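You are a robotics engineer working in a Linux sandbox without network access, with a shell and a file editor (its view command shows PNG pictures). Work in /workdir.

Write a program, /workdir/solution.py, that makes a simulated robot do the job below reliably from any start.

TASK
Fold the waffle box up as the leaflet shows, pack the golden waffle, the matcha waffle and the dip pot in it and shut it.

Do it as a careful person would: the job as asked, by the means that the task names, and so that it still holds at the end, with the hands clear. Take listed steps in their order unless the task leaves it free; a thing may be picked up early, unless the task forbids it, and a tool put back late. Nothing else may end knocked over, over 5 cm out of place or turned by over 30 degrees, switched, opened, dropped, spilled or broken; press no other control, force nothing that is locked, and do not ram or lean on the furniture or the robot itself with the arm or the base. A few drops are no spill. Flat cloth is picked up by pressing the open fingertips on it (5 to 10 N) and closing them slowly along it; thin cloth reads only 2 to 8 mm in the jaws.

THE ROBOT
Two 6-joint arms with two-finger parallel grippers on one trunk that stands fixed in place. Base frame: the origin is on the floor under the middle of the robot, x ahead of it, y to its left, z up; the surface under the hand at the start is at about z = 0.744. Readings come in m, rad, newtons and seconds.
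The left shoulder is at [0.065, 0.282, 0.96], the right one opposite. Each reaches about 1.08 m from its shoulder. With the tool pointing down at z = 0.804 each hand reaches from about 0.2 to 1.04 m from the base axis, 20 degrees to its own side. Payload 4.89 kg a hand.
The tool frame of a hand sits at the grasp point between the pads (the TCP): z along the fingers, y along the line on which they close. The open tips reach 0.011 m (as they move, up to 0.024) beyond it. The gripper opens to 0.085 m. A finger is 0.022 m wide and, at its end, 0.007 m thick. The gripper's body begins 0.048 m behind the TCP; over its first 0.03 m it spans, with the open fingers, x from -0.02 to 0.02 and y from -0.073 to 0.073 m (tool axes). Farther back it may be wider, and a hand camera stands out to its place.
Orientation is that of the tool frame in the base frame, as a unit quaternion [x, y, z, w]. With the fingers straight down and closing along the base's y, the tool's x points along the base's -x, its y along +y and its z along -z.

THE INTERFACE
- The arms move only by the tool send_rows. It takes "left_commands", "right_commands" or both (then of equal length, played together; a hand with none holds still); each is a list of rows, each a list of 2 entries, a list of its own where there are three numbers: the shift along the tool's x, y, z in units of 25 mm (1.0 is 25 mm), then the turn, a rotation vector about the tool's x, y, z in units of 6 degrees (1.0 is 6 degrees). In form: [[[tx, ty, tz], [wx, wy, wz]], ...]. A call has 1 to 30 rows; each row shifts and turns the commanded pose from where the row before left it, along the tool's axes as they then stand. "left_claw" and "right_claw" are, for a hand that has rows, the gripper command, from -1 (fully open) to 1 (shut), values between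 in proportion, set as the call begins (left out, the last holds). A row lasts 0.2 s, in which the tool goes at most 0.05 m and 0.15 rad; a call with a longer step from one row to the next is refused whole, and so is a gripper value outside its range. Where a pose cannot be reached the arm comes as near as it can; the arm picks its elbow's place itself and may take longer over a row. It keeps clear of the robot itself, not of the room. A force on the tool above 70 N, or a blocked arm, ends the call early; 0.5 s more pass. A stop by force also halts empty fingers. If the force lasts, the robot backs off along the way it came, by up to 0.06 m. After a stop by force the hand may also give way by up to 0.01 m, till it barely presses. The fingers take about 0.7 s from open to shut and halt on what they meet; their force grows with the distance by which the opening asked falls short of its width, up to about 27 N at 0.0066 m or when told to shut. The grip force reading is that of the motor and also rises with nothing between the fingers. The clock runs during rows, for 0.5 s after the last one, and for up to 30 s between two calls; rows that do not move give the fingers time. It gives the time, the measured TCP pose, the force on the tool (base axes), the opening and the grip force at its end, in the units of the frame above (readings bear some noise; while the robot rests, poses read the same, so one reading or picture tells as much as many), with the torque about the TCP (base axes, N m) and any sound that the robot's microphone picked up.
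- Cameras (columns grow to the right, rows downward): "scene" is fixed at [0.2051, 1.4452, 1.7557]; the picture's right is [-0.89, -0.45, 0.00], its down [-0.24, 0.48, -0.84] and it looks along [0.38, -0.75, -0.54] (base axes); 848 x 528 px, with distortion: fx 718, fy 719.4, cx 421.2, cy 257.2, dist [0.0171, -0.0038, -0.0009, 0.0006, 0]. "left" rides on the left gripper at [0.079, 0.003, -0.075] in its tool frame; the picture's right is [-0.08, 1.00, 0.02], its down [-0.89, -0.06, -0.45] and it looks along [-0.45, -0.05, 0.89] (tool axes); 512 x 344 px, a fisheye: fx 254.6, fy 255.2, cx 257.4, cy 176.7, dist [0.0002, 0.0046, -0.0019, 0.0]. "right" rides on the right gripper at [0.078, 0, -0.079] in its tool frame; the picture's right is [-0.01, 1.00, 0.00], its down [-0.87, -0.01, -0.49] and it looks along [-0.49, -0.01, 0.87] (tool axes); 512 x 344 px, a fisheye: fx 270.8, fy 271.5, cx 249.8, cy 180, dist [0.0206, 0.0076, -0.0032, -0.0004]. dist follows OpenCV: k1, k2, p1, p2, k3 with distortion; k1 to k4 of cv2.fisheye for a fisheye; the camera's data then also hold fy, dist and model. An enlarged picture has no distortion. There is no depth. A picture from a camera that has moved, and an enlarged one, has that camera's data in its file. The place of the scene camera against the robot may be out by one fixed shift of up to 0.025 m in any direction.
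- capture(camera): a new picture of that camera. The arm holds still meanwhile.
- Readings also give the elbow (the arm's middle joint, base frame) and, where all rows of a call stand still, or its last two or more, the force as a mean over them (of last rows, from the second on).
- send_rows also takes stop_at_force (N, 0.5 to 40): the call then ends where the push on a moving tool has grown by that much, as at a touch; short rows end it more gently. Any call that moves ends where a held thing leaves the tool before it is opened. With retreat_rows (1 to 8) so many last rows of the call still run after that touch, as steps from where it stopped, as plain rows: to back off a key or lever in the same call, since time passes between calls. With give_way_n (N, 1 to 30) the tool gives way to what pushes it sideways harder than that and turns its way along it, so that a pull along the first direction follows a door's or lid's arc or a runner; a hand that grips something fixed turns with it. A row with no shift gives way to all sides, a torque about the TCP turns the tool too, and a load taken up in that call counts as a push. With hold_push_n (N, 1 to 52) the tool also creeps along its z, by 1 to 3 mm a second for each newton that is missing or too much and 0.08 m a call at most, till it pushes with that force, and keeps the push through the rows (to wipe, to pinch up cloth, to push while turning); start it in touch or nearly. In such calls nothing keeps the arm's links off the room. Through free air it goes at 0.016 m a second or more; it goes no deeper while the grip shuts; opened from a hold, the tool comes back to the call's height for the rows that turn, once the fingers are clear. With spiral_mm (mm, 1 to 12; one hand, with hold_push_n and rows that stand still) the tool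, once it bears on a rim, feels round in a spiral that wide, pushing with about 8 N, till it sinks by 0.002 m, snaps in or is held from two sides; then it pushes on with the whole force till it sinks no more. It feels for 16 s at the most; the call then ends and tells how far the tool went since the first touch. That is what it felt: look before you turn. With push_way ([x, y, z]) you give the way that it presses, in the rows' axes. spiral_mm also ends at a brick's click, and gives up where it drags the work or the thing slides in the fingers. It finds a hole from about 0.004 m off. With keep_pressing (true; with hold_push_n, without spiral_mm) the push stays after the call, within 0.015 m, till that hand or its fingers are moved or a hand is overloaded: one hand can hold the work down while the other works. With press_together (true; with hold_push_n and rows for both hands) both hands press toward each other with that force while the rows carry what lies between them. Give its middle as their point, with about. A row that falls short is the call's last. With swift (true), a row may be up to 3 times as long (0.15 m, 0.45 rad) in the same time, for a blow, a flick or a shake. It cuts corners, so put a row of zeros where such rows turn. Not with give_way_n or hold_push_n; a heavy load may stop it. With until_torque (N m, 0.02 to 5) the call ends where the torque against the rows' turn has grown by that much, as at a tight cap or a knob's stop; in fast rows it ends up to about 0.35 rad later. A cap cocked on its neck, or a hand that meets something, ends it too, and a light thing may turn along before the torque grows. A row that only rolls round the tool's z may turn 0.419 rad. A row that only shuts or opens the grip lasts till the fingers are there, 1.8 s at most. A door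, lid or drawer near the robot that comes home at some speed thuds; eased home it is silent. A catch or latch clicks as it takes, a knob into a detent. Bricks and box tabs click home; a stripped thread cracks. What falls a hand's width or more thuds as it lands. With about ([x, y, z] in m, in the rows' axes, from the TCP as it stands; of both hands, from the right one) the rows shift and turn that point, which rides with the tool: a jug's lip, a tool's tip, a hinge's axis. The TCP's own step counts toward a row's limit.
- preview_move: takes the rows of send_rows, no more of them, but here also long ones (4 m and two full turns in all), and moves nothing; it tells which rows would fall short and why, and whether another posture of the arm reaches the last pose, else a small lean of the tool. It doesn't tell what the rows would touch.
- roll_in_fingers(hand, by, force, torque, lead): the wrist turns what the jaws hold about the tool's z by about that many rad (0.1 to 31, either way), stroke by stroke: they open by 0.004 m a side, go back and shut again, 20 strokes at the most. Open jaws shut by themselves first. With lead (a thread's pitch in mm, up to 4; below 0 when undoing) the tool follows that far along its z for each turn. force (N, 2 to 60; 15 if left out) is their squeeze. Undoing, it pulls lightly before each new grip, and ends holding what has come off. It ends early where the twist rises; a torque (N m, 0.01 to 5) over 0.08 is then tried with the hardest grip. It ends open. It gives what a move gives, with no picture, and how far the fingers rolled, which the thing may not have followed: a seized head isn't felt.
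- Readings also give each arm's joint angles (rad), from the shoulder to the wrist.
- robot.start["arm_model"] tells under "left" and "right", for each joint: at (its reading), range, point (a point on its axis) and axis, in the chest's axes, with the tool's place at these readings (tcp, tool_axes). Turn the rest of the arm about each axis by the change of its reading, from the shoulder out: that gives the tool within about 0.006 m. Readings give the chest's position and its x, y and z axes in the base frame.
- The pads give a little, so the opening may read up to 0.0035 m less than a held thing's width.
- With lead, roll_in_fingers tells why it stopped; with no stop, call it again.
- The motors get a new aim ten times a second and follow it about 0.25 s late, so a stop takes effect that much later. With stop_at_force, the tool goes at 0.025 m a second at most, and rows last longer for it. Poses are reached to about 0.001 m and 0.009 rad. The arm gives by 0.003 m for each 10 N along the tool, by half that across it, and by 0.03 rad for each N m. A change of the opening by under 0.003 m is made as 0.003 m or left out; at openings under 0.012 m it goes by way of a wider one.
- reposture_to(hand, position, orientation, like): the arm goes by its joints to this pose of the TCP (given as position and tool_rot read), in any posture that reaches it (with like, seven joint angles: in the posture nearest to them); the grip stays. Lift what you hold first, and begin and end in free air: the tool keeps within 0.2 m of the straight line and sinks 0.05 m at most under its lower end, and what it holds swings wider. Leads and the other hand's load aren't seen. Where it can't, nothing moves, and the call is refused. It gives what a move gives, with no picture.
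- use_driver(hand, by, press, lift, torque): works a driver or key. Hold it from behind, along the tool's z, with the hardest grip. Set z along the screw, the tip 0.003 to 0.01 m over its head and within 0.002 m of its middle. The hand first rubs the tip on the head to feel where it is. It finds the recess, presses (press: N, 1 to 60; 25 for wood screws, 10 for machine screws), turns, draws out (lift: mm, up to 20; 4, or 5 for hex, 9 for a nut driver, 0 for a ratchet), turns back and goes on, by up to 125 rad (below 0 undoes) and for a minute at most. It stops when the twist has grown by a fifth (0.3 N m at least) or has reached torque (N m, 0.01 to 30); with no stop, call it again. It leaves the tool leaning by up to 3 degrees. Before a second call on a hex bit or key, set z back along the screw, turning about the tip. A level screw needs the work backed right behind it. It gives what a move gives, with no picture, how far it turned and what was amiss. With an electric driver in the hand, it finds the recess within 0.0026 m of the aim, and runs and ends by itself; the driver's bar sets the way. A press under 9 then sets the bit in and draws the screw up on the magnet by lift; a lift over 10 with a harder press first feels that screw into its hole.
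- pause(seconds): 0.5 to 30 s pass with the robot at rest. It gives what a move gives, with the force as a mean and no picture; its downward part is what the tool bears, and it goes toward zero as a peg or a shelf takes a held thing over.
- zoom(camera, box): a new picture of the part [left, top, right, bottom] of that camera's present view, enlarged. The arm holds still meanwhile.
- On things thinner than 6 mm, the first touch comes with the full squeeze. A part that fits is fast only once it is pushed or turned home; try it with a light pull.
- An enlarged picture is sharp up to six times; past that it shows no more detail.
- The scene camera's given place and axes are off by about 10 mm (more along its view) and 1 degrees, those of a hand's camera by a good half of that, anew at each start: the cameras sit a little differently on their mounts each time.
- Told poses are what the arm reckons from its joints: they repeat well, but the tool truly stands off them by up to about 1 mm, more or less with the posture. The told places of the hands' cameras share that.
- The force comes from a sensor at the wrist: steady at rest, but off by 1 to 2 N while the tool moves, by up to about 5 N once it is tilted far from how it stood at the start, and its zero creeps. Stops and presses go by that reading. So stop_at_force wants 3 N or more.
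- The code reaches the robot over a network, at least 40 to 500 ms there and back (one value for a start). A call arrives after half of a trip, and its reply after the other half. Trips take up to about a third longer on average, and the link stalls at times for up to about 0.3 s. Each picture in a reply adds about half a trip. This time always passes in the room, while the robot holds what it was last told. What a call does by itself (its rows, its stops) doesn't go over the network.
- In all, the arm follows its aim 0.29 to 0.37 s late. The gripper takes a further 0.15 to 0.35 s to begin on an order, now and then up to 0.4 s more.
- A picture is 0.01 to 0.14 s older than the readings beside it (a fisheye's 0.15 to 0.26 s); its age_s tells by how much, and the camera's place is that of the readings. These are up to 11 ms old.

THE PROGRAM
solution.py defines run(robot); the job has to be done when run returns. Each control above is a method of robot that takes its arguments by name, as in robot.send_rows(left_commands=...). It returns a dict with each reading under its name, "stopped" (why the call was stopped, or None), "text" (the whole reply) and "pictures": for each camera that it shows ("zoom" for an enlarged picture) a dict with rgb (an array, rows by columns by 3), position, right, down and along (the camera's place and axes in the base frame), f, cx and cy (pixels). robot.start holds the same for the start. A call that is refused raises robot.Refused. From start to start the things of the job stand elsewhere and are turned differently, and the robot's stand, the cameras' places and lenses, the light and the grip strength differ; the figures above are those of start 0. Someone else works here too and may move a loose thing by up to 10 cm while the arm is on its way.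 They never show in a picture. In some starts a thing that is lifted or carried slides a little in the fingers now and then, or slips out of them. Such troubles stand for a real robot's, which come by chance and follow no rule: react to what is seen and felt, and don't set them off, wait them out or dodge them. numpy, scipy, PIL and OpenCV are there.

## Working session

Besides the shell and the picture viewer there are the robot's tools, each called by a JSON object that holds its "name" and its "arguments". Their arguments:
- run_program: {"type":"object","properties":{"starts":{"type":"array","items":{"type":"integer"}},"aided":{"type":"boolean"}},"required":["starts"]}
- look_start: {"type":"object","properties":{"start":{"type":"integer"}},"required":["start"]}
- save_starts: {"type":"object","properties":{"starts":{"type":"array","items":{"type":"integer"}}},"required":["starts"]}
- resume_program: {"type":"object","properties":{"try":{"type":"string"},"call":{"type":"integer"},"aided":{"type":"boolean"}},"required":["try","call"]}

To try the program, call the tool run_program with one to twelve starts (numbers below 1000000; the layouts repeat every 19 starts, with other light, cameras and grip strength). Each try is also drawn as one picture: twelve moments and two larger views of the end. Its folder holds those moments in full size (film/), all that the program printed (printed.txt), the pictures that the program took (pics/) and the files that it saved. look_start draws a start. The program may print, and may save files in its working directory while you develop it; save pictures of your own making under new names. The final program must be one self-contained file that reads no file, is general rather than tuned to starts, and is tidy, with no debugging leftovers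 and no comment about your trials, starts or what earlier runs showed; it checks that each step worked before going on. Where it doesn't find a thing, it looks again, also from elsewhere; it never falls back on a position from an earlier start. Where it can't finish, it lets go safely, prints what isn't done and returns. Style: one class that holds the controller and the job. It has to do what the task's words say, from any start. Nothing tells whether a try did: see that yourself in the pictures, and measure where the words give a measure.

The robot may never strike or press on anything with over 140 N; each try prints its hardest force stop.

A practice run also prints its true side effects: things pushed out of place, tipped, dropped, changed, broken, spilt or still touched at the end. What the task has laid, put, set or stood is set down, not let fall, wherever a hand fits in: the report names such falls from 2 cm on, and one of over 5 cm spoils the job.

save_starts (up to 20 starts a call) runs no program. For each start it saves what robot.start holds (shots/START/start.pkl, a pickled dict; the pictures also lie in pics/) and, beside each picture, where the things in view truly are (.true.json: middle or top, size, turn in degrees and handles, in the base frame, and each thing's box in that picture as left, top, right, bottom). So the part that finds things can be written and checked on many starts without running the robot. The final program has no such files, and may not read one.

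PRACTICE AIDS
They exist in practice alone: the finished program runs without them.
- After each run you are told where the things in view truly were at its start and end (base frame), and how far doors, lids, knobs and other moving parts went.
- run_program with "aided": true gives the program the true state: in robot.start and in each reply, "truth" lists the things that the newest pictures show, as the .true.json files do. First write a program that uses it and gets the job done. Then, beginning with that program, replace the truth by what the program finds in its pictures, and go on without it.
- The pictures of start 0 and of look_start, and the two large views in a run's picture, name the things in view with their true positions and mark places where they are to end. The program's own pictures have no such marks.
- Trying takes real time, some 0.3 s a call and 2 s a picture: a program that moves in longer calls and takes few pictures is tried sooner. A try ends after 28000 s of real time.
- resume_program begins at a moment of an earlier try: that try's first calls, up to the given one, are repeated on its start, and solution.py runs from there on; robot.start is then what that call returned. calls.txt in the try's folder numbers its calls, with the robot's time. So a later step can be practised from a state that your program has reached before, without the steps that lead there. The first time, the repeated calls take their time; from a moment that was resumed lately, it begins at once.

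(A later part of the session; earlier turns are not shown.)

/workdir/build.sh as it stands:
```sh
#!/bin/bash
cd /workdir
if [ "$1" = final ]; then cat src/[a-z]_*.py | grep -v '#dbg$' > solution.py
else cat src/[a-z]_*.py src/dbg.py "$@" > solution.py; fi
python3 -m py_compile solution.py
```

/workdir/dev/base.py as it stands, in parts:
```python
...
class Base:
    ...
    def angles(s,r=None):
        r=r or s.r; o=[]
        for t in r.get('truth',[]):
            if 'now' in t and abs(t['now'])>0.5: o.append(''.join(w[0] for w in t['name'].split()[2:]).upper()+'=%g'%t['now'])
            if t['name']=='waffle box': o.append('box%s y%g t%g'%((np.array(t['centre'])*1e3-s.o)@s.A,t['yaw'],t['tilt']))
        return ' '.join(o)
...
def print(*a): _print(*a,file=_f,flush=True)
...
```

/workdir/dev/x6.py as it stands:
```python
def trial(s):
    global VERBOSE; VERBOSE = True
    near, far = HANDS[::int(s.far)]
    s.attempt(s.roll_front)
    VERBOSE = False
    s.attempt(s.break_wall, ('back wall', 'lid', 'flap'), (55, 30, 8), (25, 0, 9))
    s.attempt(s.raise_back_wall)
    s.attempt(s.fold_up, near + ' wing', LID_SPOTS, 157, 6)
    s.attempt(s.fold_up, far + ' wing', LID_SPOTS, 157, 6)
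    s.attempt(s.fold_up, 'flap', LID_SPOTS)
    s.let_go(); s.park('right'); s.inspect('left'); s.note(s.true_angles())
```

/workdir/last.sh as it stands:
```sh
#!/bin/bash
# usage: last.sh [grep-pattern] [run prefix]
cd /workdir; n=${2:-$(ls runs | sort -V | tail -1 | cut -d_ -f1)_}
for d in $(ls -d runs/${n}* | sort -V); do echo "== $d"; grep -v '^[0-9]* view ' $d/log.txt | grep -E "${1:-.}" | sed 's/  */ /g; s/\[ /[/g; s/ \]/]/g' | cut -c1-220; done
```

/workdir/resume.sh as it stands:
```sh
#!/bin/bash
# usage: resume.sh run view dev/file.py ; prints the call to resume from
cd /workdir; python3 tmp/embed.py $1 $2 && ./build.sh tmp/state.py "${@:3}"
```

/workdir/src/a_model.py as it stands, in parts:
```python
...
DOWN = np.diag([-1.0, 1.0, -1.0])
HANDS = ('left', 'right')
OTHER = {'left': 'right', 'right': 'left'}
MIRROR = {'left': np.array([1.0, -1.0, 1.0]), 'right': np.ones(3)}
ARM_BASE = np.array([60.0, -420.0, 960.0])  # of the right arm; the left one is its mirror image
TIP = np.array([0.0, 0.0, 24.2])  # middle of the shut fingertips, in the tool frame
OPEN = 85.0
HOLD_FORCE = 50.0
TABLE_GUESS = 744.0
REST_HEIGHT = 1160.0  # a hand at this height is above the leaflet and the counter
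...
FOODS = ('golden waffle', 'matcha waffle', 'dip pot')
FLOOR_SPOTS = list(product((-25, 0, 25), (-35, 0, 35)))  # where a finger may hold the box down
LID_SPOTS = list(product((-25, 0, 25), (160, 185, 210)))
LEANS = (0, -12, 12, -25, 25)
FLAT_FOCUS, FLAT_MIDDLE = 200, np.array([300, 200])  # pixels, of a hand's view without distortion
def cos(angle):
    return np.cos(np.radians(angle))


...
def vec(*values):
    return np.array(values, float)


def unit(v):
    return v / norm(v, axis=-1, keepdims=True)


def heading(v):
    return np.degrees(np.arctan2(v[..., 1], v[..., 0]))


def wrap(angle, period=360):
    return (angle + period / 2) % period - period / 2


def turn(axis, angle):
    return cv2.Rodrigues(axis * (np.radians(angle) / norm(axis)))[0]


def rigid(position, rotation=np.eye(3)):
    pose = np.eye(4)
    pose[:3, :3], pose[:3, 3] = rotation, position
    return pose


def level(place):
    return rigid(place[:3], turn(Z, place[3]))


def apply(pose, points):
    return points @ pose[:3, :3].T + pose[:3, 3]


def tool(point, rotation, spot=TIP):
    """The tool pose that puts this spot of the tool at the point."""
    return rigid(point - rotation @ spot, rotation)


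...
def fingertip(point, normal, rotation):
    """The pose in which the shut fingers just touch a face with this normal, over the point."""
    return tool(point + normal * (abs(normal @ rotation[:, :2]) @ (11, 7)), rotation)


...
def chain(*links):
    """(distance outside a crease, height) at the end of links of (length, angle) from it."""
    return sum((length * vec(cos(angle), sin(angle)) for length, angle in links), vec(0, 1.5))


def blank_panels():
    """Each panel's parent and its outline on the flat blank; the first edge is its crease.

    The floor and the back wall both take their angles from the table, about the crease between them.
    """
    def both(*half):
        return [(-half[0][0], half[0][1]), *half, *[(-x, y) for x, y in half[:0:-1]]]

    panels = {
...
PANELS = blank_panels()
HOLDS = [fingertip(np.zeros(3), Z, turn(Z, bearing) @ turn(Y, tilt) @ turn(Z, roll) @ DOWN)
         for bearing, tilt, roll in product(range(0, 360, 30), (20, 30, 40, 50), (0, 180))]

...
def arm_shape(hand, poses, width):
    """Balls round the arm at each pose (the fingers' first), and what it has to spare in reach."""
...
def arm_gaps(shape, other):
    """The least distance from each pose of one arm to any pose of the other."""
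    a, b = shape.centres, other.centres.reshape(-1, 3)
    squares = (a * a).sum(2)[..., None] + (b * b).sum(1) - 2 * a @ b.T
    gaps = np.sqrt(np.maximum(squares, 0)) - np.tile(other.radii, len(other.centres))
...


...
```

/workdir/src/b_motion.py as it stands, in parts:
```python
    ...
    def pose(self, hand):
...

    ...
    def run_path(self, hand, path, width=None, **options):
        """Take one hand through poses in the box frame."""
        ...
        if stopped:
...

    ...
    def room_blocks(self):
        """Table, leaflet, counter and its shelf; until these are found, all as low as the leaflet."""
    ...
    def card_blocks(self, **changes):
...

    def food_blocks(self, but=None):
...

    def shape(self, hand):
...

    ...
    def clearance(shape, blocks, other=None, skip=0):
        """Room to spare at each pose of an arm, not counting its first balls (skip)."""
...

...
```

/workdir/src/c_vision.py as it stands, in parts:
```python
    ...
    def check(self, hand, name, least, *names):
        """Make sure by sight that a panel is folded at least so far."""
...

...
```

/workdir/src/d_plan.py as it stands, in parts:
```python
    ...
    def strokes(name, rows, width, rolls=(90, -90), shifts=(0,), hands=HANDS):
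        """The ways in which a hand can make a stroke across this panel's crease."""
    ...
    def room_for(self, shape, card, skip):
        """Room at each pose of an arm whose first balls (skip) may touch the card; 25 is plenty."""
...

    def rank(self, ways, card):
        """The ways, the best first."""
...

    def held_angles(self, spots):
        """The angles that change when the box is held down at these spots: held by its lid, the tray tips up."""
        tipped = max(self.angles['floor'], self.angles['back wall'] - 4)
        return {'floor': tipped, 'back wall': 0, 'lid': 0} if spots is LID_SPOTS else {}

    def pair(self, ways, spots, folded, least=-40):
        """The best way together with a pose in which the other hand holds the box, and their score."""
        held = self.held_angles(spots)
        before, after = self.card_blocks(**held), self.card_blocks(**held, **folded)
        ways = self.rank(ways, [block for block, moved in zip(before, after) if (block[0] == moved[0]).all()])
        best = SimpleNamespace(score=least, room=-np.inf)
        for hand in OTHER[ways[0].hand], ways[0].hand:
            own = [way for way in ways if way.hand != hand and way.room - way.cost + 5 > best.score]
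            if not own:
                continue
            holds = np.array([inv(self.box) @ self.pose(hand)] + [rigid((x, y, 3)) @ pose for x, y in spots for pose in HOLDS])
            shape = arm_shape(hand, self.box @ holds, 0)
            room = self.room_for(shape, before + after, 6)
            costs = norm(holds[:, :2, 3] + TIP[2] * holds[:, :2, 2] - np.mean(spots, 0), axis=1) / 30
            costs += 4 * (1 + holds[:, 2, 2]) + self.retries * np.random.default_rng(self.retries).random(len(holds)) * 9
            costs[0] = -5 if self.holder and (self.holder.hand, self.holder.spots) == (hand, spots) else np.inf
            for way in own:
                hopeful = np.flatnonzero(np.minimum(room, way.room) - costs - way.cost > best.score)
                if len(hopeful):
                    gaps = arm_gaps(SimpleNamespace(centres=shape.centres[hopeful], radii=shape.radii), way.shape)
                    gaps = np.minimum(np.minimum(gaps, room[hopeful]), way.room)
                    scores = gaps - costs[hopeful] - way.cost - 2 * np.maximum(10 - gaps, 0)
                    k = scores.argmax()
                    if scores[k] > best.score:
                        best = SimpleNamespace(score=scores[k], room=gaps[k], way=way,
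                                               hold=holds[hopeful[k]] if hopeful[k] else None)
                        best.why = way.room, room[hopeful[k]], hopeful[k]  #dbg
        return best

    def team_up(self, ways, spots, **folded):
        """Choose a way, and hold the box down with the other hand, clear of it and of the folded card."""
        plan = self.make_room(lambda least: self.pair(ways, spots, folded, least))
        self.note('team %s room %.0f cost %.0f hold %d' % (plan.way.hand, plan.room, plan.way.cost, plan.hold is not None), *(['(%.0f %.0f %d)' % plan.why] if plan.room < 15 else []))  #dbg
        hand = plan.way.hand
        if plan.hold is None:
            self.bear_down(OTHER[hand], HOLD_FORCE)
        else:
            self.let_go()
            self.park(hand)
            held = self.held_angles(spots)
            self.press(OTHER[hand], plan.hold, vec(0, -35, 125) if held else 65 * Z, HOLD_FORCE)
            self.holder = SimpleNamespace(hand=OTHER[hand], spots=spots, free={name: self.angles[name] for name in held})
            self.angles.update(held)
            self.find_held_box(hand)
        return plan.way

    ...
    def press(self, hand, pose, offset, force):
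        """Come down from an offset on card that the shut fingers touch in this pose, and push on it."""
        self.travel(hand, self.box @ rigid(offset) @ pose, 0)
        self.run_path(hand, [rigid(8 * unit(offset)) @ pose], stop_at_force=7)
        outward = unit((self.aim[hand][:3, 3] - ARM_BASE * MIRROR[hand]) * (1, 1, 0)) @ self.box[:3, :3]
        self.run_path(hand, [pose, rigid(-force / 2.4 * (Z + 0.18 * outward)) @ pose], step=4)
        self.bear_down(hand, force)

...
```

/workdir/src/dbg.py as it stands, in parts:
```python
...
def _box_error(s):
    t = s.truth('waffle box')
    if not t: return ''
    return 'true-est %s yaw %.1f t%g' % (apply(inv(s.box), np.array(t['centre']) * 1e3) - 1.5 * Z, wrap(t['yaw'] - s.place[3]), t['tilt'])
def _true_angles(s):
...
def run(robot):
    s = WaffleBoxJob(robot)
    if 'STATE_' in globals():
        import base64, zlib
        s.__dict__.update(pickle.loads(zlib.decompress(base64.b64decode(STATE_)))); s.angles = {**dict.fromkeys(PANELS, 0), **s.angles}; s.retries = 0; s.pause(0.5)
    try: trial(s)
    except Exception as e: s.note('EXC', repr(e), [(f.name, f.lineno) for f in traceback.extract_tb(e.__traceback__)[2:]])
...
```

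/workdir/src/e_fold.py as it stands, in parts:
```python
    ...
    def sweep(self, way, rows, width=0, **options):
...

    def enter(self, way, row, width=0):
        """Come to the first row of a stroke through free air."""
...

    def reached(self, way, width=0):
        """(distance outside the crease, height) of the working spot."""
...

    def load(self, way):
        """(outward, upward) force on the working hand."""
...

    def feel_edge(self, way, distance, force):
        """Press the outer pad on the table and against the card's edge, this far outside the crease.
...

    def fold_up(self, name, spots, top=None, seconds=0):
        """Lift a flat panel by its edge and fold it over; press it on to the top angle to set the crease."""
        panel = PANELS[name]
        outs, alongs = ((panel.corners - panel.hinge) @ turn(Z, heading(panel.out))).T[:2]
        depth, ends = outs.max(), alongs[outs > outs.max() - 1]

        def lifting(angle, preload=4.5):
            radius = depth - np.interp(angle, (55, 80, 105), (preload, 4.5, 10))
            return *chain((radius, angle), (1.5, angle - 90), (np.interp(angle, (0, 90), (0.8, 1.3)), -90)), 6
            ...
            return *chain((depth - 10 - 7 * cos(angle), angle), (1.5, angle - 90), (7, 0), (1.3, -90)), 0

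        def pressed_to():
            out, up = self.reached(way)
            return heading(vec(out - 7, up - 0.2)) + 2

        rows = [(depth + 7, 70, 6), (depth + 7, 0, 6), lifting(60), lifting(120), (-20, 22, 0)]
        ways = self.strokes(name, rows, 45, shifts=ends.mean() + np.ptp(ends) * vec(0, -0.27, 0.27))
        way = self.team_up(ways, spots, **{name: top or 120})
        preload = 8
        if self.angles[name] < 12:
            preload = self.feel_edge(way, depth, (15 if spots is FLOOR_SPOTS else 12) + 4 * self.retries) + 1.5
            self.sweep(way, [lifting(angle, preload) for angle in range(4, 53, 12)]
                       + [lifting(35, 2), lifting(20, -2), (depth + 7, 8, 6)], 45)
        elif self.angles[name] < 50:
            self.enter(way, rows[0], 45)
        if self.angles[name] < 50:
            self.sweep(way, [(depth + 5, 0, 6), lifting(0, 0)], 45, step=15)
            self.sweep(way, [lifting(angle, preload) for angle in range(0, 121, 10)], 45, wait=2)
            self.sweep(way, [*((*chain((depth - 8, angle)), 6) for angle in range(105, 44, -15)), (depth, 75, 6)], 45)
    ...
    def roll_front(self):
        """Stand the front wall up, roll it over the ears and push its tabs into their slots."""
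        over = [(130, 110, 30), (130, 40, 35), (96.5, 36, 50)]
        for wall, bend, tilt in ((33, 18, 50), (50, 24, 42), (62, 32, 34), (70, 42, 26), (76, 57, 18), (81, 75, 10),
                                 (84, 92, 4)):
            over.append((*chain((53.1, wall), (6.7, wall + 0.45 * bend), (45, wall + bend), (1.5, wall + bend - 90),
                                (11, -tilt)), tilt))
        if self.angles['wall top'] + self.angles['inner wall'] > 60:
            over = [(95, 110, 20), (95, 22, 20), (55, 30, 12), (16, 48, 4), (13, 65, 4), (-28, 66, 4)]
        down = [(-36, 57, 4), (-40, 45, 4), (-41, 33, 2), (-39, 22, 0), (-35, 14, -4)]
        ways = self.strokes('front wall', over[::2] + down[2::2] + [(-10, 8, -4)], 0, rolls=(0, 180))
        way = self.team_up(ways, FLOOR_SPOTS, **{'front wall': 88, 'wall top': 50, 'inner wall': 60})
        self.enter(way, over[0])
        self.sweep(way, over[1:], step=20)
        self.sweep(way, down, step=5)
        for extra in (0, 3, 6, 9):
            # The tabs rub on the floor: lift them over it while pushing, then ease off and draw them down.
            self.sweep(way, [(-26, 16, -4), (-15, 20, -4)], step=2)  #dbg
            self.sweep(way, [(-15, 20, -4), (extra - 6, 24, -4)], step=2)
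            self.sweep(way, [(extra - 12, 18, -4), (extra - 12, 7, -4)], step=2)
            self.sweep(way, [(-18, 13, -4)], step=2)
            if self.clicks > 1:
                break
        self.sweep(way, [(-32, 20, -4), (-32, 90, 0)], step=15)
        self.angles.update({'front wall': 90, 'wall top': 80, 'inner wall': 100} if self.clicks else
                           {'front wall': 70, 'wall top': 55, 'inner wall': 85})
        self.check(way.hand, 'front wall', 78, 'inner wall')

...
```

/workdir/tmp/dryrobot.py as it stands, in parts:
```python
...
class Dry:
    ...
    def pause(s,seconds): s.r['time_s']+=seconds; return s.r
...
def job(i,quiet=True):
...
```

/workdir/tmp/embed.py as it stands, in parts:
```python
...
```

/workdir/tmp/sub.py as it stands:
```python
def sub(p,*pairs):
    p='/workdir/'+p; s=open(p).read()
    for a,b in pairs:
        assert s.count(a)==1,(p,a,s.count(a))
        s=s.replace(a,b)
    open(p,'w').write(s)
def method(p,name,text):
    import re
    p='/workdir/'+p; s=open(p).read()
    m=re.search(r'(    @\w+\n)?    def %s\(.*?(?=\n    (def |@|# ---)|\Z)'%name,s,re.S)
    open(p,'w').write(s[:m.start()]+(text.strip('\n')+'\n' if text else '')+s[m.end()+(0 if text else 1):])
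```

```bash
cd /workdir && ./last.sh | grep -v -E "resync|pressed to" | sed 's/true-est//; s/ t0//' | cut -c1-170
```

```text
== runs/053_start2
743 STEP roll_front ()
743 team right room 20 cost 8 hold 0
745 press l at [-0.5 -0.2 9.5] err [4.4 -0.8 22.6] F [-1. 1.3 50.1] w0.0 FW=33.3 IW=9.7 LBE=83.7 LFE=87.2 LS=88.7 RBE=84.8 RFE=85.9 RS=88.2 WT=2.5  [0.2 0.8 0.2] yaw -0.4
757 sw r [-32.1 66.5] F [1.6 3.9] FW=90.5 IW=27.4 LFE=90.1 RFE=90.1 WT=48.6 H [-1. 1.1 49.9] [0.2 0.8 0.2] yaw -0.4
761 sw r [-37.3 16.4] F [-3.8 5.3] IW=55 LS=90 RS=90 WT=96.6 H [-0.8 1.3 49.6] [0.2 0.8 0.2] yaw -0.4
764 >> ['stopped in row 12 (left hand): the force on the tool passed its limit at 70 N (the readings are from after the stop); the commanded pose is now the me']
764 TROUBLE the right arm stopped: stopped in row 12 (left hand): the force on the tool passed its limit at 70 N (the readings are from after the stop); the commanded pos
764 STEP roll_front ()
785 fit_box share 0.56 n 240 [729. 194. 748.3 31.3]  [-0.5 -0.8 0.2] yaw -0.3 FW 87/50 IW 10/32
794 fit_box share 0.54 n 423 [728.8 194.4 748.3 31.4]  [-0.6 -1.3 0.2] yaw -0.4 FW 88/50 IW 3/32
794 team right room 24 cost 8 hold 1
819 press l at [24.3 -0.7 9.7] err [2.3 -1.5 23.6] F [-1.3 0.4 50.8] w0.0 FW=50.5 IW=31.7 LFE=87.2 LS=88.9 RFE=86.7 RS=89.3 WT=54.7  [-0.6 -1.3 0.2] yaw -0.4
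828 fit_box share 0.80 n 128 [728.6 193.2 748.3 31.2]  [0.3 -0.4 0.2] yaw -0.2 
843 sw r [-31.7 64.] F [-1.4 1.3] FW=54.7 IW=39.2 WT=71 H [-1.3 0.3 51.2] [0.3 -0.4 0.2] yaw -0.2
846 sw r [-34.6 14.2] F [-1.9 0.8] FW=50.6 IW=31.5 WT=54.7 H [-1.1 -0.1 50.7] [0.3 -0.4 0.2] yaw -0.2
850 sw r [-14.7 20.] F [-2.2 1.] FW=47.6 WT=52.9 H [-0.9 0.4 51.] [0.3 -0.4 0.2] yaw -0.2
852 sw r [-5.7 24.] F [-2.1 0.1] FW=44.2 IW=29.2 WT=49.8 H [-1.1 0.1 50.8] [0.3 -0.4 0.2] yaw -0.2
855 sw r [-11.2 6.3] F [-2.4 0.6] LFE=85.5 H [-1.2 0.4 50.9] [0.3 -0.4 0.2] yaw -0.2
857 sw r [-16.8 12.6] F [-2. 0.8] H [-0.9 0.3 50.7] [0.3 -0.4 0.2] yaw -0.2
860 sw r [-14.2 19.4] F [-1.9 0.6] H [-0.9 0.3 50.9] [0.3 -0.4 0.2] yaw -0.2
863 sw r [-2.8 23.3] F [-1.8 -0.3] FW=43.4 RFE=86 WT=48.6 H [-1.1 0.3 50.8] [0.3 -0.4 0.2] yaw -0.2
866 sw r [-8.8 13.] F [-3. 12.8] FW=39.9 H [-0.7 -0.3 50.3] [0.3 -0.4 0.2] yaw -0.2
869 sw r [-16.9 13.3] F [-1.3 3.2] LFE=96.4 LS=89.7 H [-1. 0.1 50.9] [0.3 -0.4 0.2] yaw -0.2
872 sw r [-14.6 18.6] F [-1.6 0.7] LFE=87.2 LS=88.9 H [-1.1 0.2 51.] [0.3 -0.4 0.2] yaw -0.2
875 sw r [0.8 22.7] F [-1.9 0.4] H [-1. 0.3 51.] [0.3 -0.4 0.2] yaw -0.2
878 sw r [-5.6 12.1] F [-3.1 10.3] LS=90.8 H [-0.7 -0. 50.6] [0.3 -0.4 0.2] yaw -0.2
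881 sw r [-17.3 12.8] F [-1.2 2.7] LFE=103.2 H [-0.9 0.2 50.8] [0.3 -0.4 0.2] yaw -0.2
884 sw r [-14.8 18.4] F [-1.8 0.7] LFE=87.2 LS=88.9 H [-1. 0.1 50.8] [0.3 -0.4 0.2] yaw -0.2
887 sw r [2.8 21.5] F [-1.7 1.1] H [-1. 0.1 50.9] [0.3 -0.4 0.2] yaw -0.2
891 sw r [-3.3 11.3] F [-2.7 12.4] LFE=88.3 LS=92 H [-0.9 -0.1 50.5] [0.3 -0.4 0.2] yaw -0.2
894 sw r [-17.1 11.8] F [-0.2 3.2] LFE=108.5 H [-1. 0.1 50.6] [0.3 -0.4 0.2] yaw -0.2
896 sw r [-32.4 86.7] F [-1.4 0.3] LFE=87.2 LS=88.9 H [-1.1 0.3 50.8] [0.3 -0.4 0.2] yaw -0.2
905 fit_box share 0.67 n 175 [728.3 193.6 748.3 31.2]  [0.3 -0.9 0.2] yaw -0.2 FW 43/40 IW 34/29
914 fit_box share 0.67 n 307 [728.4 193.4 748.3 31.2]  [0.3 -0.6 0.2] yaw -0.2 FW 43/40 IW 34/29
914 CHECK front wall 
914 TROUBLE the front wall is not folded
914 STEP roll_front ()
931 fit_box share 0.76 n 217 [729. 194. 748.3 31.3]  [-0.5 -0.9 0.2] yaw -0.3 FW 40/40 IW 23/29
931 team right room 25 cost 8 hold 1
950 press l at [24.7 -1.1 9.7] err [2.6 -2.4 22.8] F [-0.5 -1.9 48.6] w0.0  [-0.5 -0.9 0.2] yaw -0.3
958 fit_box share 0.84 n 99 [728.9 193. 748.3 31.2]  [0.1 -0.1 0.2] yaw -0.2 FW 42/40 IW 20/29
976 sw r [-27.3 66.6] F [0.3 0.2] FW=70.9 IW=34 LFE=88.1 RFE=87.9 RS=88.3 WT=63 H [-0.5 -1.7 48.5] [0.1 -0.1 0.2] yaw -0.2
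980 sw r [-35.2 14.8] F [-2.2 1.8] FW=88.7 IW=63.2 LFE=89.6 LS=90.8 RFE=89.6 RS=90.5 WT=92.7 H [-0.1 -1.8 48.7] [0.1 -0.1 0.2] yaw -0.2
983 sw r [-24. 16.8] F [-21.2 -6.] IW=92 WT=77.2 H [-0.2 -4.1 48.6] [-0.4 -0.9 0.2] yaw -0.2
985 sw r [-14.8 18.9] F [-22.8 -8.6] FW=89.9 IW=109.9 WT=70.2 H [-2.2 -6.4 48.9] [-0.6 -3.1 0.2] yaw 0.8
988 sw r [-14.9 10.] F [-10.1 5.3] IW=100.4 WT=79.9 H [-1.4 -6.6 48.1] [-0.6 -3.1 0.2] yaw 0.8
992 >> ['heard: click, click']
992 sw r [-17.7 13.] F [-1. 0.2] IW=99 H [-1.5 -6.1 48.5] [-0.6 -3.1 0.2] yaw 0.8
994 sw r [-32.1 89.8] F [-0.6 -0.6] H [-1.4 -5.9 48.7] [-0.6 -3.1 0.2] yaw 0.8
999 fit_box share 0.61 n 189 [729.5 190.2 748.3 32.3]  [0.3 -0.5 0.2] yaw -0.3 FW 98/90 IW 100/99
999 CHECK front wall 
999 STEP break_wall (('back wall', 'lid', 'flap'),)
999 team left room 25 cost 0 hold 1
1048 press r at [0.4 -0.2 6.] err [4.5 1.2 30.7] F [-1.6 0.3 50.] w0.0  [0.3 -0.5 0.2] yaw -0.3
1056 fit_box share 0.66 n 175 [729.7 190.9 748.3 32.2]  [-0.3 -0.9 0.2] yaw -0.2 
1065 sw l [246.4 8.6] F [-0. 0.2] 
1067 sw l [247.1 0.4] F [0.4 5.8] 
1069 sw l [239.5 -0.7] F [8.6 0.9] 
1070 sw l [239.3 -0.7] F [11.4 0.8] 
1073 sw l [211.8 30.9] F [0.7 1.4] BW=4.4 L=4.7 LF=18.2
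1078 sw l [43.7 210.6] F [1.1 2.5] BW=66.3 LBE=87.9 LS=89.2 LF=17.2 RBE=88.1 RS=89.7
1083 sw l [250.7 148.] F [-0.1 0.7] BW=24.3 LBE=83.8 LF=14.9 RBE=84.9
1088 fit_box share 0.82 n 177 [730.4 190.8 748.3 32.3]  [-0.8 -0.4 0.2] yaw -0.3 BW 25/24 L 2/?
1088 CHECK back wall 
1088 STEP raise_back_wall ()
1088 team left room 25 cost 0 hold 1
1110 press r at [0.3 0. 5.8] err [3.9 0. 28.9] F [-0.9 -0.4 47.5] w0.0 L=1.1  [-0.8 -0.4 0.2] yaw -0.3
1115 fit_box share 0.77 n 196 [730.8 190.5 748.3 32.2]  [-0.9 -0. 0.2] yaw -0.2 BW 24/24 L 2/?
1130 sw l [97.8 140.] F [2.8 5.2] L=64.4
1132 sw l [7.9 71.3] F [22.5 17.8] BW=39.2 LBE=84.7 L=94.3
1137 sw l [246.2 130.4] F [-0.2 0.4] BW=16.1 LBE=83.8 LF=-2.8
1142 fit_box share 0.52 n 164 [729.8 192.1 748.3 32.2]  [-1. -1.9 0.2] yaw -0.2 BW 23/16 L 36/?
1150 fit_box share 0.50 n 312 [729.5 191.2 748.3 32.]  [-0.2 -1.3 0.2] yaw -0.0 BW 22/16 L 37/44
1155 fit_box share 0.48 n 328 [729.2 191.8 748.3 32.]  [-0.3 -1.9 0.2] yaw -0.0 BW 25/16 L 32/44
1165 fit_box share 0.56 n 344 [730.4 191.6 748.3 32.2]  [-1.2 -1.2 0.2] yaw -0.2 BW 23/16 L 36/?
1165 CHECK back wall 
1165 TROUBLE the back wall is not folded
1165 STEP raise_back_wall ()
1186 fit_box share 0.54 n 175 [730.6 192.2 748.3 32.4]  [-1.7 -1.5 0.2] yaw -0.4 BW 22/16 L 37/44
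1186 team left room 25 cost 0 hold 1
1209 press r at [0.2 0.2 5.8] err [5.1 -0.7 29.3] F [-0.3 0.5 47.6] w0.0 L=44.1  [-1.7 -1.5 0.2] yaw -0.4
1215 fit_box share 0.53 n 174 [730.7 190.9 748.3 32.1]  [-1. -0.4 0.2] yaw -0.1 BW 23/16 L 34/?
1230 sw l [99.7 137.3] F [0.5 0.6] L=56.8
1233 sw l [7.8 70.2] F [16.8 13.8] BW=34.6 L=99.4
1237 sw l [247.9 129.3] F [-0.6 0.1] BW=16.5
1242 fit_box share 0.50 n 162 [730.4 191.3 748.3 32.1]  [-1.1 -0.9 0.2] yaw -0.1 BW 24/16 L 38/?
1250 fit_box share 0.46 n 298 [730.3 191.2 748.3 32.]  [-0.9 -0.9 0.2] yaw -0.0 BW 25/16 L 37/49
1258 fit_box share 0.52 n 357 [729.5 192.8 748.3 32.3]  [-1.1 -2.6 0.2] yaw -0.3 BW 28/16 L 35/49
1258 CHECK back wall L=48.7
1258 STEP fold_up ('left wing',)
1258 team left room 25 cost 0 hold 1
1291 press r at [26.2 159.2 7.5] err [5. -0.1 30.4] F [-1.3 1.1 49.7] w0.0 BW=11.9 L=17.5 LF=0 RBE=83  [-1.1 10.4 53.2] yaw -0.3 t29
1296 fit_box share 0.48 n 147 [733.1 188.9 748.3 32.1]  [-2.1 15.6 53.2] yaw -0.1 t29 F 15/?
1303 fit_box share 0.47 n 382 [730.4 190.7 748.3 31.9]  [-0.8 12.6 53.2] yaw 0.1 t29 F 35/?
1307 fit_box share 0.63 n 391 [727.1 187.6 748.3 30.9]  [3.4 13.6 53.2] yaw 1.1 t29 F 30/?
1321 sw l [51.6 8.6] F [0.4 0.] 
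1323 sw l [52.4 -1.9] F [0.7 1.4] 
1324 sw l [51.9 -2.4] F [0.9 5.1] 
1326 sw l [45.5 -1.3] F [8.5 2.6] 
1327 sw l [45.3 -1.4] F [11.3 3.2] 
1329 >> ['stopped in row 4 (left hand): the held thing left the tool; the commanded pose is now the measured one']
1331 sw l [50.4 9.4] F [0.2 -0.1] LLW=6.6 L=15.4
1333 sw l [43.4 0.3] F [0.7 0.1] 
1337 sw l [-14.8 33.3] F [4. 4.5] LBE=83.1 LLW=95.6 L=13.7
1339 sw l [43.5 76.3] F [0.3 -0.2] LLW=48
1349 sw l [-30. 18.9] F [2.2 4.4] LLW=141.9 L=12.6
1350 sw l [-30.8 17.8] F [0.7 5.] LLW=145.1
1361 sw l [25.5 84.9] F [0. -0.3] LLW=86.5
1368 fit_box share 0.61 n 122 [737.2 188.7 748.3 29.3]  [-4.4 10.8 43.2] yaw -1.3 t24 F 23/? LW 84/86
1368 CHECK left wing 
1368 STEP fold_up ('right wing',)
1368 team left room 25 cost 0 hold 1
1397 press r at [0.3 185. 7.7] err [3.7 0.6 31.] F [0.3 -0.6 48.] w0.0 BW=9.5 L=9.8  [-5. 7.7 34.2] yaw -1.3 t19
1402 fit_box share 0.49 n 130 [736.4 187.9 748.3 28.9]  [-4. 8.1 34.2] yaw -0.9 t19 F 20/?
1410 fit_box share 0.38 n 338 [733.1 187.2 748.3 28.1]  [-0.9 7.1 34.2] yaw -0.1 t19 F 25/?
1416 fit_box share 0.52 n 437 [732.5 186.9 748.3 28.]  [-0.2 7. 34.2] yaw 0.0 t19 F 24/?
1433 sw l [51.9 8.1] F [0.2 0.1] 
1435 sw l [52.6 0.2] F [0.2 5.1] 
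1437 sw l [43.6 -0.3] F [3.6 1.6] 
1438 sw l [43.1 -0.6] F [12.9 -0.4] 
1441 sw l [51.8 8.1] F [-0.1 -0.4] RLW=17.7
1442 sw l [45.3 -0.3] F [0.8 0.6] 
1446 sw l [-13.7 33.1] F [2.5 2.8] RLW=113.7
1449 sw l [44.9 75.4] F [0. -0.6] RLW=58.3
1457 sw l [-28.8 18.4] F [2.6 2.1] RLW=153.7
1458 sw l [-29.8 17.] F [0.9 2.6] RLW=156
1469 sw l [25.5 85.] F [-0.1 -0.1] RLW=88.7
1474 fit_box share 0.49 n 106 [734.8 186.7 748.3 28.4]  [-2.1 8.3 34.2] yaw -0.4 t19 F 25/? RW 85/89
1482 fit_box share 0.39 n 307 [733.6 186.4 748.3 28.1]  [-0.9 8. 34.2] yaw -0.1 t19 F 26/? RW 85/89
1488 fit_box share 0.54 n 405 [732. 186.7 748.3 27.9]  [0.3 7. 34.2] yaw 0.1 t19 F 23/? RW 90/89
1488 CHECK right wing 
1488 STEP fold_up ('flap',)
1488 team left room 24 cost 0 hold 0
1488 press r at [1.4 184.3 7.7] err [3.7 0.7 31.] F [-0.2 0. 48.1] w0.0  [0.3 7. 34.2] yaw 0.1 t19
1502 sw l [51.5 8.] F [0.4 0.2] 
1504 sw l [51.4 0.3] F [0.8 7.] 
1505 sw l [45.9 -0.6] F [10.4 2.8] 
1508 sw l [51.8 8.1] F [-0.2 0.] LF=16.5
1510 sw l [44.2 -0.5] F [-0. 0.3] 
1514 sw l [-14.9 32.3] F [1.9 3.7] LF=115.7
1516 sw l [44.3 74.9] F [0.3 -0.5] LF=59.2
1520 fit_box share 0.58 n 104 [732.4 190.4 748.3 28.2]  [-1.7 3.9 34.2] yaw -0.2 t19 F 21/? F 55/59
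1520 CHECK flap 
1542 fit_box share 0.71 n 130 [731. 191.1 748.3 28.2]  [-0.6 -3.2 0.2] yaw -0.2 BW 5/8 L 23/17
1553 fit_box share 0.60 n 270 [730.5 190.7 748.3 28.1]  [0. -3.1 0.2] yaw -0.1 BW 5/8 L 22/?
1553 BW=8.4
```

```bash
cd /workdir
python3 - <<'E'
exec(open('tmp/sub.py').read())
sub('src/e_fold.py',("            self.sweep(way, [(-26, 16, -4), (-15, 20, -4)], step=2)  #dbg\n","            [self.sweep(way, [row], step=2) for row in [(-30, 15, -4), (-26, 16, -4), (-22, 17.5, -4), (-18, 19, -4), (-15, 20, -4)]]  #dbg\n"))
open('dev/x7.py','w').write('''def trial(s):
    global VERBOSE; VERBOSE = True
    try: s.roll_front()
    finally:
        s.log('end','left'); s.log('end','right'); s.note(arm_gaps(s.shape('left'),s.shape('right')))
''')
E
./resume.sh 052_start2 33 dev/x7.py
```

```text
resume 052_start2 call 241
```

{"name": "resume_program", "arguments": {"try": "052_start2", "call": 241, "aided": true}}

```text
start 2: the program ran to its end; ended at 771 s after 12 calls; force stops 1, the hardest at 70 N; side effects: waffle box is still touched; waffle box inner is still touched; picture: runs/054_start2/film.png
truly, at the start (base frame, m): waffle box middle [0.812, 0.155, 0.75], turned 7.0 degrees; golden waffle middle [1.043, 0.084, 0.758], turned -103.0 degrees; waffle box inside top [0.812, 0.157, 0.751], turned 7.0 degrees; matcha waffle middle [0.925, -0.134, 0.758], turned -170.0 degrees; dip pot middle [1.045, -0.147, 0.76], turned 116.0 degrees; waffle box left back ear middle [0.683, 0.243, 0.75], turned to 0.0 degrees (shut 90.0, open 0.0); waffle box left lid wing middle [0.681, 0.346, 0.75], turned to 0.0 degrees (shut 90.0, open 0.0); waffle box left side middle [0.695, 0.141, 0.75], turned to -0.0 degrees (shut 90.0, open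 0.0); waffle box back wall middle [0.8, 0.258, 0.75], turned to -0.0 degrees (shut 90.0, open 0.0); waffle box lid middle [0.788, 0.355, 0.75], turned to 0.0 degrees (shut 90.0, open 0.0); waffle box lid flap middle [0.777, 0.448, 0.75], turned to 0.0 degrees (shut 90.0, open 0.0); waffle box left front ear middle [0.707, 0.039, 0.75], turned to -0.0 degrees (shut 90.0, open 0.0); waffle box right lid wing middle [0.894, 0.371, 0.75], turned to 0.0 degrees (shut 90.0, open 0.0); waffle box right back ear middle [0.917, 0.271, 0.75], turned to 0.0 degrees (shut 90.0, open 0.0); waffle box front wall middle [0.824, 0.053, 0.75], turned to -0.0 degrees (shut 90.0, open 0.0); waffle box right side middle [0.929, 0.169, 0.75], turned to -0.0 degrees (shut 90.0, open 0.0)
truly, at the end (base frame, m): waffle box middle [0.729, 0.193, 0.75], turned 32.0 degrees; golden waffle middle [1.043, 0.084, 0.758], turned -103.0 degrees; waffle box inside top [0.728, 0.195, 0.751], turned 32.0 degrees; matcha waffle middle [0.925, -0.134, 0.758], turned -170.0 degrees; dip pot middle [1.045, -0.147, 0.76], turned 116.0 degrees; waffle box inner wall middle [0.76, 0.142, 0.779], turned to 64.5 degrees (shut 90.0, open 0.0); waffle box wall top middle [0.767, 0.13, 0.803], turned to 93.4 degrees (shut 90.0, open 0.0); waffle box front wall middle [0.769, 0.128, 0.777], turned to 88.8 degrees (shut 90.0, open 0.0); waffle box right back ear middle [0.742, 0.291, 0.776], turned to 84.7 degrees (shut 90.0, open 0.0); waffle box right side middle [0.807, 0.241, 0.777], turned to 89.9 degrees (shut 90.0, open 0.0); waffle box back wall middle [0.675, 0.281, 0.75], turned to 0.5 degrees (shut 90.0, open 0.0); waffle box left back ear middle [0.635, 0.226, 0.776], turned to 83.6 degrees (shut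 90.0, open 0.0); waffle box left side middle [0.651, 0.146, 0.777], turned to 89.9 degrees (shut 90.0, open 0.0); waffle box lid middle [0.623, 0.365, 0.75], turned to -0.7 degrees (shut 90.0, open 0.0); waffle box right lid wing middle [0.713, 0.424, 0.75], turned to 0.0 degrees (shut 90.0, open 0.0); waffle box lid flap middle [0.574, 0.445, 0.75], turned to 0.0 degrees (shut 90.0, open 0.0)
truly, parts that move: waffle box left back ear turns from 90 (shut) to 0 (open) degrees: 0 at the start, 0 to 83.7 on the way, 83.6 at the end; waffle box left lid wing turns from 90 (shut) to 0 (open) degrees: 0 at the start, 0 to 0 on the way, 0 at the end; waffle box left side turns from 90 (shut) to 0 (open) degrees: -0 at the start, -0 to 90 on the way, 89.9 at the end; waffle box back wall turns from 90 (shut) to 0 (open) degrees: -0 at the start, -0 to 0.5 on the way, 0.5 at the end; waffle box lid turns from 90 (shut) to 0 (open) degrees: 0 at the start, -0.7 to 0 on the way, -0.7 at the end; waffle box lid flap turns from 90 (shut) to 0 (open) degrees: 0 at the start, 0 to 0 on the way, 0 at the end; waffle box left front ear turns from 90 (shut) to 0 (open) degrees: -0 at the start, -0 to 90.1 on the way, 89.5 at the end; waffle box right lid wing turns from 90 (shut) to 0 (open) degrees: 0 at the start, 0 to 0 on the way, 0 at the end
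```

```bash
cd /workdir && ./last.sh | grep -v -E "resync|pressed to" | sed 's/true-est//; s/ t0//' | cut -c1-170
```

```text
== runs/054_start2
743 team right room 20 cost 8 hold 0
745 press l at [-0.1 -0.3 9.4] err [4.9 -0.9 22.5] F [-0.8 1.2 50.1] w0.0 FW=33.3 IW=9.7 LBE=83.7 LFE=87.2 LS=88.7 RBE=84.8 RFE=85.9 RS=88.2 WT=2.5  [0.2 0.8 0.2] yaw -0.
757 sw r [-32.8 65.6] F [0.6 4.2] FW=90.5 IW=27.5 LFE=90.1 RFE=90.1 WT=50 H [-0.7 0.9 49.9] [0.2 0.8 0.2] yaw -0.4
761 sw r [-37.5 16.9] F [-3.9 5.5] IW=54.6 LS=90 RS=90 WT=96.6 H [-0.9 1.2 49.6] [0.2 0.8 0.2] yaw -0.4
762 sw r [-34.1 15.3] F [-5.4 2.4] IW=59.1 WT=97.3 H [-1. 1.1 49.9] [0.2 0.8 0.2] yaw -0.4
764 sw r [-31.2 15.2] F [-8.4 0.6] FW=88.9 IW=63.4 WT=96.5 H [-1. 1. 49.7] [0.2 0.8 0.2] yaw -0.4
766 sw r [-30.7 15.8] F [-15.9 1.8] H [-0.9 0.5 49.9] [1. 0.3 0.2] yaw -0.4
768 sw r [-30. 16.1] F [-22.4 0.2] IW=65.4 WT=95.1 H [-1. -0.5 49.6] [0.5 -0.6 0.2] yaw -0.4
769 sw r [-27.7 18.3] F [-24.6 -2.2] IW=67.5 WT=93.6 H [-0.2 -2.4 48.9] [0.5 -0.6 0.2] yaw -0.4
771 >> ['stopped in row 5 (left hand): the force on the tool passed its limit at 70 N (the readings are from after the stop); the commanded pose is now the mea']
771 end l at [-0.1 -1.8 9.7] err [4.9 -2.3 22.7] F [-3.5 -2.8 10.6] w0.0 IW=65.1  [1. -5.5 0.2] yaw 0.6
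771 end r at [7.2 -50.6 24.4] err [0. 0. 0.] F [2.2 2.8 3.5] w0.0  [1. -5.5 0.2] yaw 0.6
771 [27.7]
771 EXC RuntimeError('the right arm stopped: stopped in row 5 (left hand): the force on the tool passed its limit at 70 N (the readings are from after the stop); the comm
```

```bash
cd /workdir && python3 - <<'E'
exec(open('tmp/sub.py').read())
method('src/e_fold.py','raise_back_wall','')
method('src/e_fold.py','break_wall','''
    def break_wall(self, names, bends, rest):
        """Scoop up the far edge of a wall and the two panels on it, and bend them through these angles."""
        lengths = [abs(PANELS[name].corners[2, 1] - PANELS[name].hinge[1]) for name in names]
        edge = sum(lengths)
        under = [(edge - inward, up, tilt) for inward, up, tilt in (
            (3.7, 4.6, 14), (4.7, 10.6, 24), (6.7, 17.6, 36), (9.7, 23.6, 48), (15.7, 27.6, 55), (27.7, 30.6, 55))]
        arc = scooping(lengths - 21 * Z, bends)
        away = [(edge + 11, arc[0][1], 40), (edge + 11, arc[0][1] + 60, 30)]
        ways = self.strokes(names[0], [(edge + 7, 70, 6), (edge + 7, 0, 6), *under[2::2], *arc[::-4], *away], 45)
        way = self.team_up(ways, ON_FLOOR, **dict(zip(names, bends[-1])))
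        self.feel_edge(way, edge, 11 + 3 * self.retries)
        self.angles.update(zip(names, rest))
        self.sweep(way, under, 45)
        self.sweep(way, arc, 45, step=20)
        self.sweep(way, arc[::-1] + away, 45, step=20)
        self.check(way.hand, names[0], 20)
''')
method('src/e_fold.py','roll_front','''
    def roll_front(self, names):
        """Stand the front wall up, roll it over the ears and push its tabs into their slots."""
        over = [(130, 110, 30), (130, 40, 35), (96.5, 36, 50)]
        for wall, bend, tilt in ((33, 18, 50), (50, 24, 42), (62, 32, 34), (70, 42, 26), (76, 57, 18), (81, 75, 10),
                                 (84, 92, 4)):
            over.append((*chain((53.1, wall), (6.7, wall + 0.45 * bend), (45, wall + bend), (1.5, wall + bend - 90),
                                (11, -tilt)), tilt))
        if self.angles['wall top'] + self.angles['inner wall'] > 55:
            over = [(95, 110, 20), (95, 22, 20), (55, 30, 12), (14, 46, 4), (9, 61, 4), (-5, 66, 4), (-28, 65, 4)]
        down = [(-36, 57, 4), (-40, 45, 4), (-41, 33, 2), (-39, 22, 0), (-35, 14, -4), (-29, 14, -4)]
        ways = self.strokes('front wall', over[::2] + down[2::2] + [(-10, 8, -4)], 0, rolls=(0, 180))
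        way = self.team_up(ways, ON_FLOOR, **dict(zip(names, (88, 50, 60))))
        self.enter(way, over[0])
        self.angles.update(zip(names, (48, 50, 35)))
        self.sweep(way, over[1:], step=20)
        self.sweep(way, down, step=5)
        # The tabs rub on the floor: push them over it with a lift, then ease off and draw them down.
        aim, across = down[-1][0], 0
        for force in (14, 19, 22, *np.arange(24, 40, 0.7)):
            aim += np.clip((force + self.load(way)[0]) / 2.2, 0, 7)
            self.sweep(way, [(aim, min(self.reached(way)[1] + 2.5, 23), -4)], step=1.2, wait=2)
            out = self.reached(way)[0]
            across += out > -19
            if self.clicks > 1 or out > -2 or (force < 20 and self.load(way)[0] > -3.5):
                break
            if across > 2:
                self.sweep(way, [(out + 4.5, 17, -4), (out + 4.5, 7, -4), (out + 2, 13, -4)], step=2, wait=3)
                aim, across = out + 2, 0
                if self.clicks > 1:
                    break
        self.sweep(way, [(-32, 20, -4), (-32, 90, 0)], step=10)
        if self.clicks:
            self.angles.update(zip(names, (89.5, 81, 98)))
        self.check(way.hand, 'front wall', 78)
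        self.angles.update(zip(names, (89.5, 81, 98)))
''')
sub('src/a_model.py',
('''FLOOR_SPOTS = list(product((-25, 0, 25), (-35, 0, 35)))  # where a finger may hold the box down
LID_SPOTS = list(product((-25, 0, 25), (160, 185, 210)))
''','''FRONT, BACK = ('front wall', 'wall top', 'inner wall'), ('back wall', 'lid', 'flap')
# Where a finger may hold the box down, and how hard.
ON_FLOOR = SimpleNamespace(spots=np.array([*product((-25, 0, 25), (-35, 0, 35), (3,))]), force=50)
ON_LID = SimpleNamespace(spots=np.array([*product((-25, 0, 25), (175, 200, 220), (3,))]), force=50)
ON_WALL = SimpleNamespace(spots=np.array([*product((-50, 0, 50), (-72.5,), (56.5,))]), force=10)
'''),("HOLD_FORCE = 50.0\n",""),
('''def blank_panels():''','''def scooping(lengths, bends):
    """Stroke rows that keep a fingertip under the end of a chain of panels as it bends through these angles."""
    steps = np.cumsum(np.concatenate([np.linspace(a, b, 7) for a, b in zip(bends, bends[1:])]), axis=1)
    return [(*chain(*zip(lengths, angles), (1.5, angles[-1] - 90)), 55) for angles in steps]


def blank_panels():'''),
('''HOLDS = [fingertip(np.zeros(3), Z, turn(Z, bearing) @ turn(Y, tilt) @ turn(Z, roll) @ DOWN)
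''','''HOLDS = [tool(0, turn(Z, bearing) @ turn(Y, tilt) @ turn(Z, roll) @ DOWN, TIP - 11 * cos(roll) * X)
'''))
method('src/d_plan.py','held_angles','''
    def held_angles(self, hold):
        """The angles that change when the box is held down so: held by its lid, the tray tips up."""
        tipped = max(self.angles['floor'], self.angles['back wall'] + self.angles['lid'] - 15)
        return {'floor': tipped, 'back wall': 0, 'lid': 0} if hold is ON_LID else {}
''')
method('src/d_plan.py','pair','''
    def pair(self, ways, hold, folded, least):
        """The best way together with a pose in which the other hand holds the box, and their score."""
        held = self.held_angles(hold)
        before, after = self.card_blocks(**held), self.card_blocks(**held, **folded)
        ways = self.rank(ways, [block for block, moved in zip(before, after) if (block[0] == moved[0]).all()])
        best = SimpleNamespace(score=least, room=-np.inf)
        for hand in OTHER[ways[0].hand], ways[0].hand:
            own = [way for way in ways if way.hand != hand and way.room - way.cost + 5 > best.score]
            if not own:
                continue
            poses = np.array([inv(self.box) @ self.pose(hand)] + [rigid(spot) @ pose for spot in hold.spots for pose in HOLDS])
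            tips = poses[:, :3, 3] + TIP[2] * poses[:, :3, 2]
            shape = arm_shape(hand, self.box @ poses, 0)
            room = self.room_for(shape, before + after, 6)
            costs = norm(tips - hold.spots.mean(0), axis=1) / 30 + 4 * (1 + poses[:, 2, 2])
            costs += self.retries * np.random.default_rng(self.retries).random(len(poses)) * 9
            costs[0] = -5 if self.holder and self.holder.hand == hand and self.holder.hold is hold else np.inf
            for way in own:
                off_line = abs(apply(inv(way.frame), tips)[:, 1]) / 4 if hold is ON_LID else 0
                total = costs + way.cost + off_line
                hopeful = np.flatnonzero(np.minimum(room, way.room) - total > best.score)
                if len(hopeful):
                    gaps = arm_gaps(SimpleNamespace(centres=shape.centres[hopeful], radii=shape.radii), way.shape)
                    gaps = np.minimum(np.minimum(gaps, room[hopeful]), way.room)
                    scores = gaps - total[hopeful] - 2 * np.maximum(10 - gaps, 0)
                    k = scores.argmax()
                    if scores[k] > best.score:
                        best = SimpleNamespace(score=scores[k], room=gaps[k], way=way,
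                                               hold=poses[hopeful[k]] if hopeful[k] else None)
                        best.why = way.room, room[hopeful[k]], hopeful[k]  #dbg
        return best
''')
s=open('src/d_plan.py').read()
s=s.replace("def team_up(self, ways, spots,","def team_up(self, ways, hold,").replace("self.pair(ways, spots,","self.pair(ways, hold,").replace("HOLD_FORCE","hold.force").replace("held_angles(spots)","held_angles(hold)").replace("spots=spots,","hold=hold,")
s=s.replace("self.run_path(hand, [rigid(8 * unit(offset)) @ pose], stop_at_force=7)","self.run_path(hand, [rigid(6 * unit(offset)) @ pose], stop_at_force=7)")
open('src/d_plan.py','w').write(s)
s=open('src/e_fold.py').read()
s=s.replace("name, spots, top=None","name, hold, top=None").replace("team_up(ways, spots,","team_up(ways, hold,").replace("spots is FLOOR_SPOTS","hold is ON_FLOOR").replace("FLOOR_SPOTS","ON_FLOOR")
open('src/e_fold.py','w').write(s)
sub('src/dbg.py',("s.retries = 0; s.pause(0.5)","s.retries = 0; s.pause(0.5)\n        if s.holder: s.holder.hold = next((h for h in (ON_LID, ON_WALL) if hasattr(s.holder, 'hold') and np.array_equal(h.spots, s.holder.hold.spots)), ON_FLOOR)"))
E
./build.sh dev/x7.py
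cat > tmp/t7.py <<'E'
exec(open('/workdir/tmp/dryrobot.py').read())
for i in range(19):
    s=job(i); out=[]
    for n,f in s.foods.items():
        res=[]
        for h in HANDS:
            v=f.place[:3]-ARM_BASE*MIRROR[h]; rho=norm(v[:2]); ok=None
            for lean in (0,10,20,30,40,50,60):
                P=np.array([level(f.place)@tool(vec(0,0,z),turn(Z,a)@turn(Y,lean)@turn(Z,fl)@DOWN,vec(0,0,12)) for a in (range(0,360,15) if n=='dip pot' else (0,180)) for fl in (0,180) for z in (14,60)])
                sh=arm_shape(h,P,70); t,*r=s.room_blocks()
                g=np.minimum(s.clearance(sh,r),s.clearance(sh,s.food_blocks(n))+5).reshape(-1,2).min(1).max()
                if g>5: ok=lean; break
            res.append((99 if ok is None else ok,'%s%.0f/%.0f:%s'%(h[0],rho,abs(wrap(heading(v)-f.place[3],180)),ok)))
        if min(res)[0]>0: out.append(n[0]+' '+' '.join(r[1] for r in res))
    if out or len(s.foods)<3: print(i,len(s.foods),' | '.join(out))
E
python3 tmp/t7.py
```

```text
0 3 g l978/20:20 r713/77:10 | m l1118/83:None r869/49:None
1 3 g l1141/1:None r810/46:20 | m l966/14:20 r593/74:10 | d l1204/68:None r899/68:20
2 3 g l1039/84:None r1105/50:None | m l1027/43:None r911/8:10 | d l1137/34:None r1022/79:30
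3 3 g l1225/55:None r838/82:10 | m l1149/86:None r642/40:50
4 3 g l1046/68:None r650/14:50 | m l1226/81:None r811/38:None | d l1143/88:None r835/41:10
5 3 g l1071/8:None r882/58:10 | m l1222/32:None r998/75:None | d l972/86:20 r722/29:10
6 3 m l1082/64:None r661/65:10
7 3 d l983/14:20 r1011/36:40
8 3 g l1055/54:None r828/74:10 | m l1132/26:None r708/73:50 | d l1119/80:None r796/31:30
9 3 g l1095/41:None r999/88:None | m l939/74:30 r851/50:None | d l971/67:20 r1000/17:30
10 3 d l1197/9:None r815/35:10
11 3 d l1233/22:None r1015/20:30
13 3 g l1244/62:None r725/77:30 | d l1298/73:None r838/33:20
14 3 g l1095/37:None r730/87:40 | m l1184/3:None r966/41:20 | d l1053/80:50 r935/51:10
15 3 g l1134/40:None r920/7:None | m l1008/43:40 r785/83:20 | d l1000/47:30 r951/83:10
16 3 g l1045/32:50 r791/84:10 | m l1100/13:None r719/37:30 | d l1178/81:None r908/54:20
17 3 g l920/30:10 r783/28:20 | m l1120/17:None r1044/29:None
18 3 m l1037/90:None r1242/48:None
```

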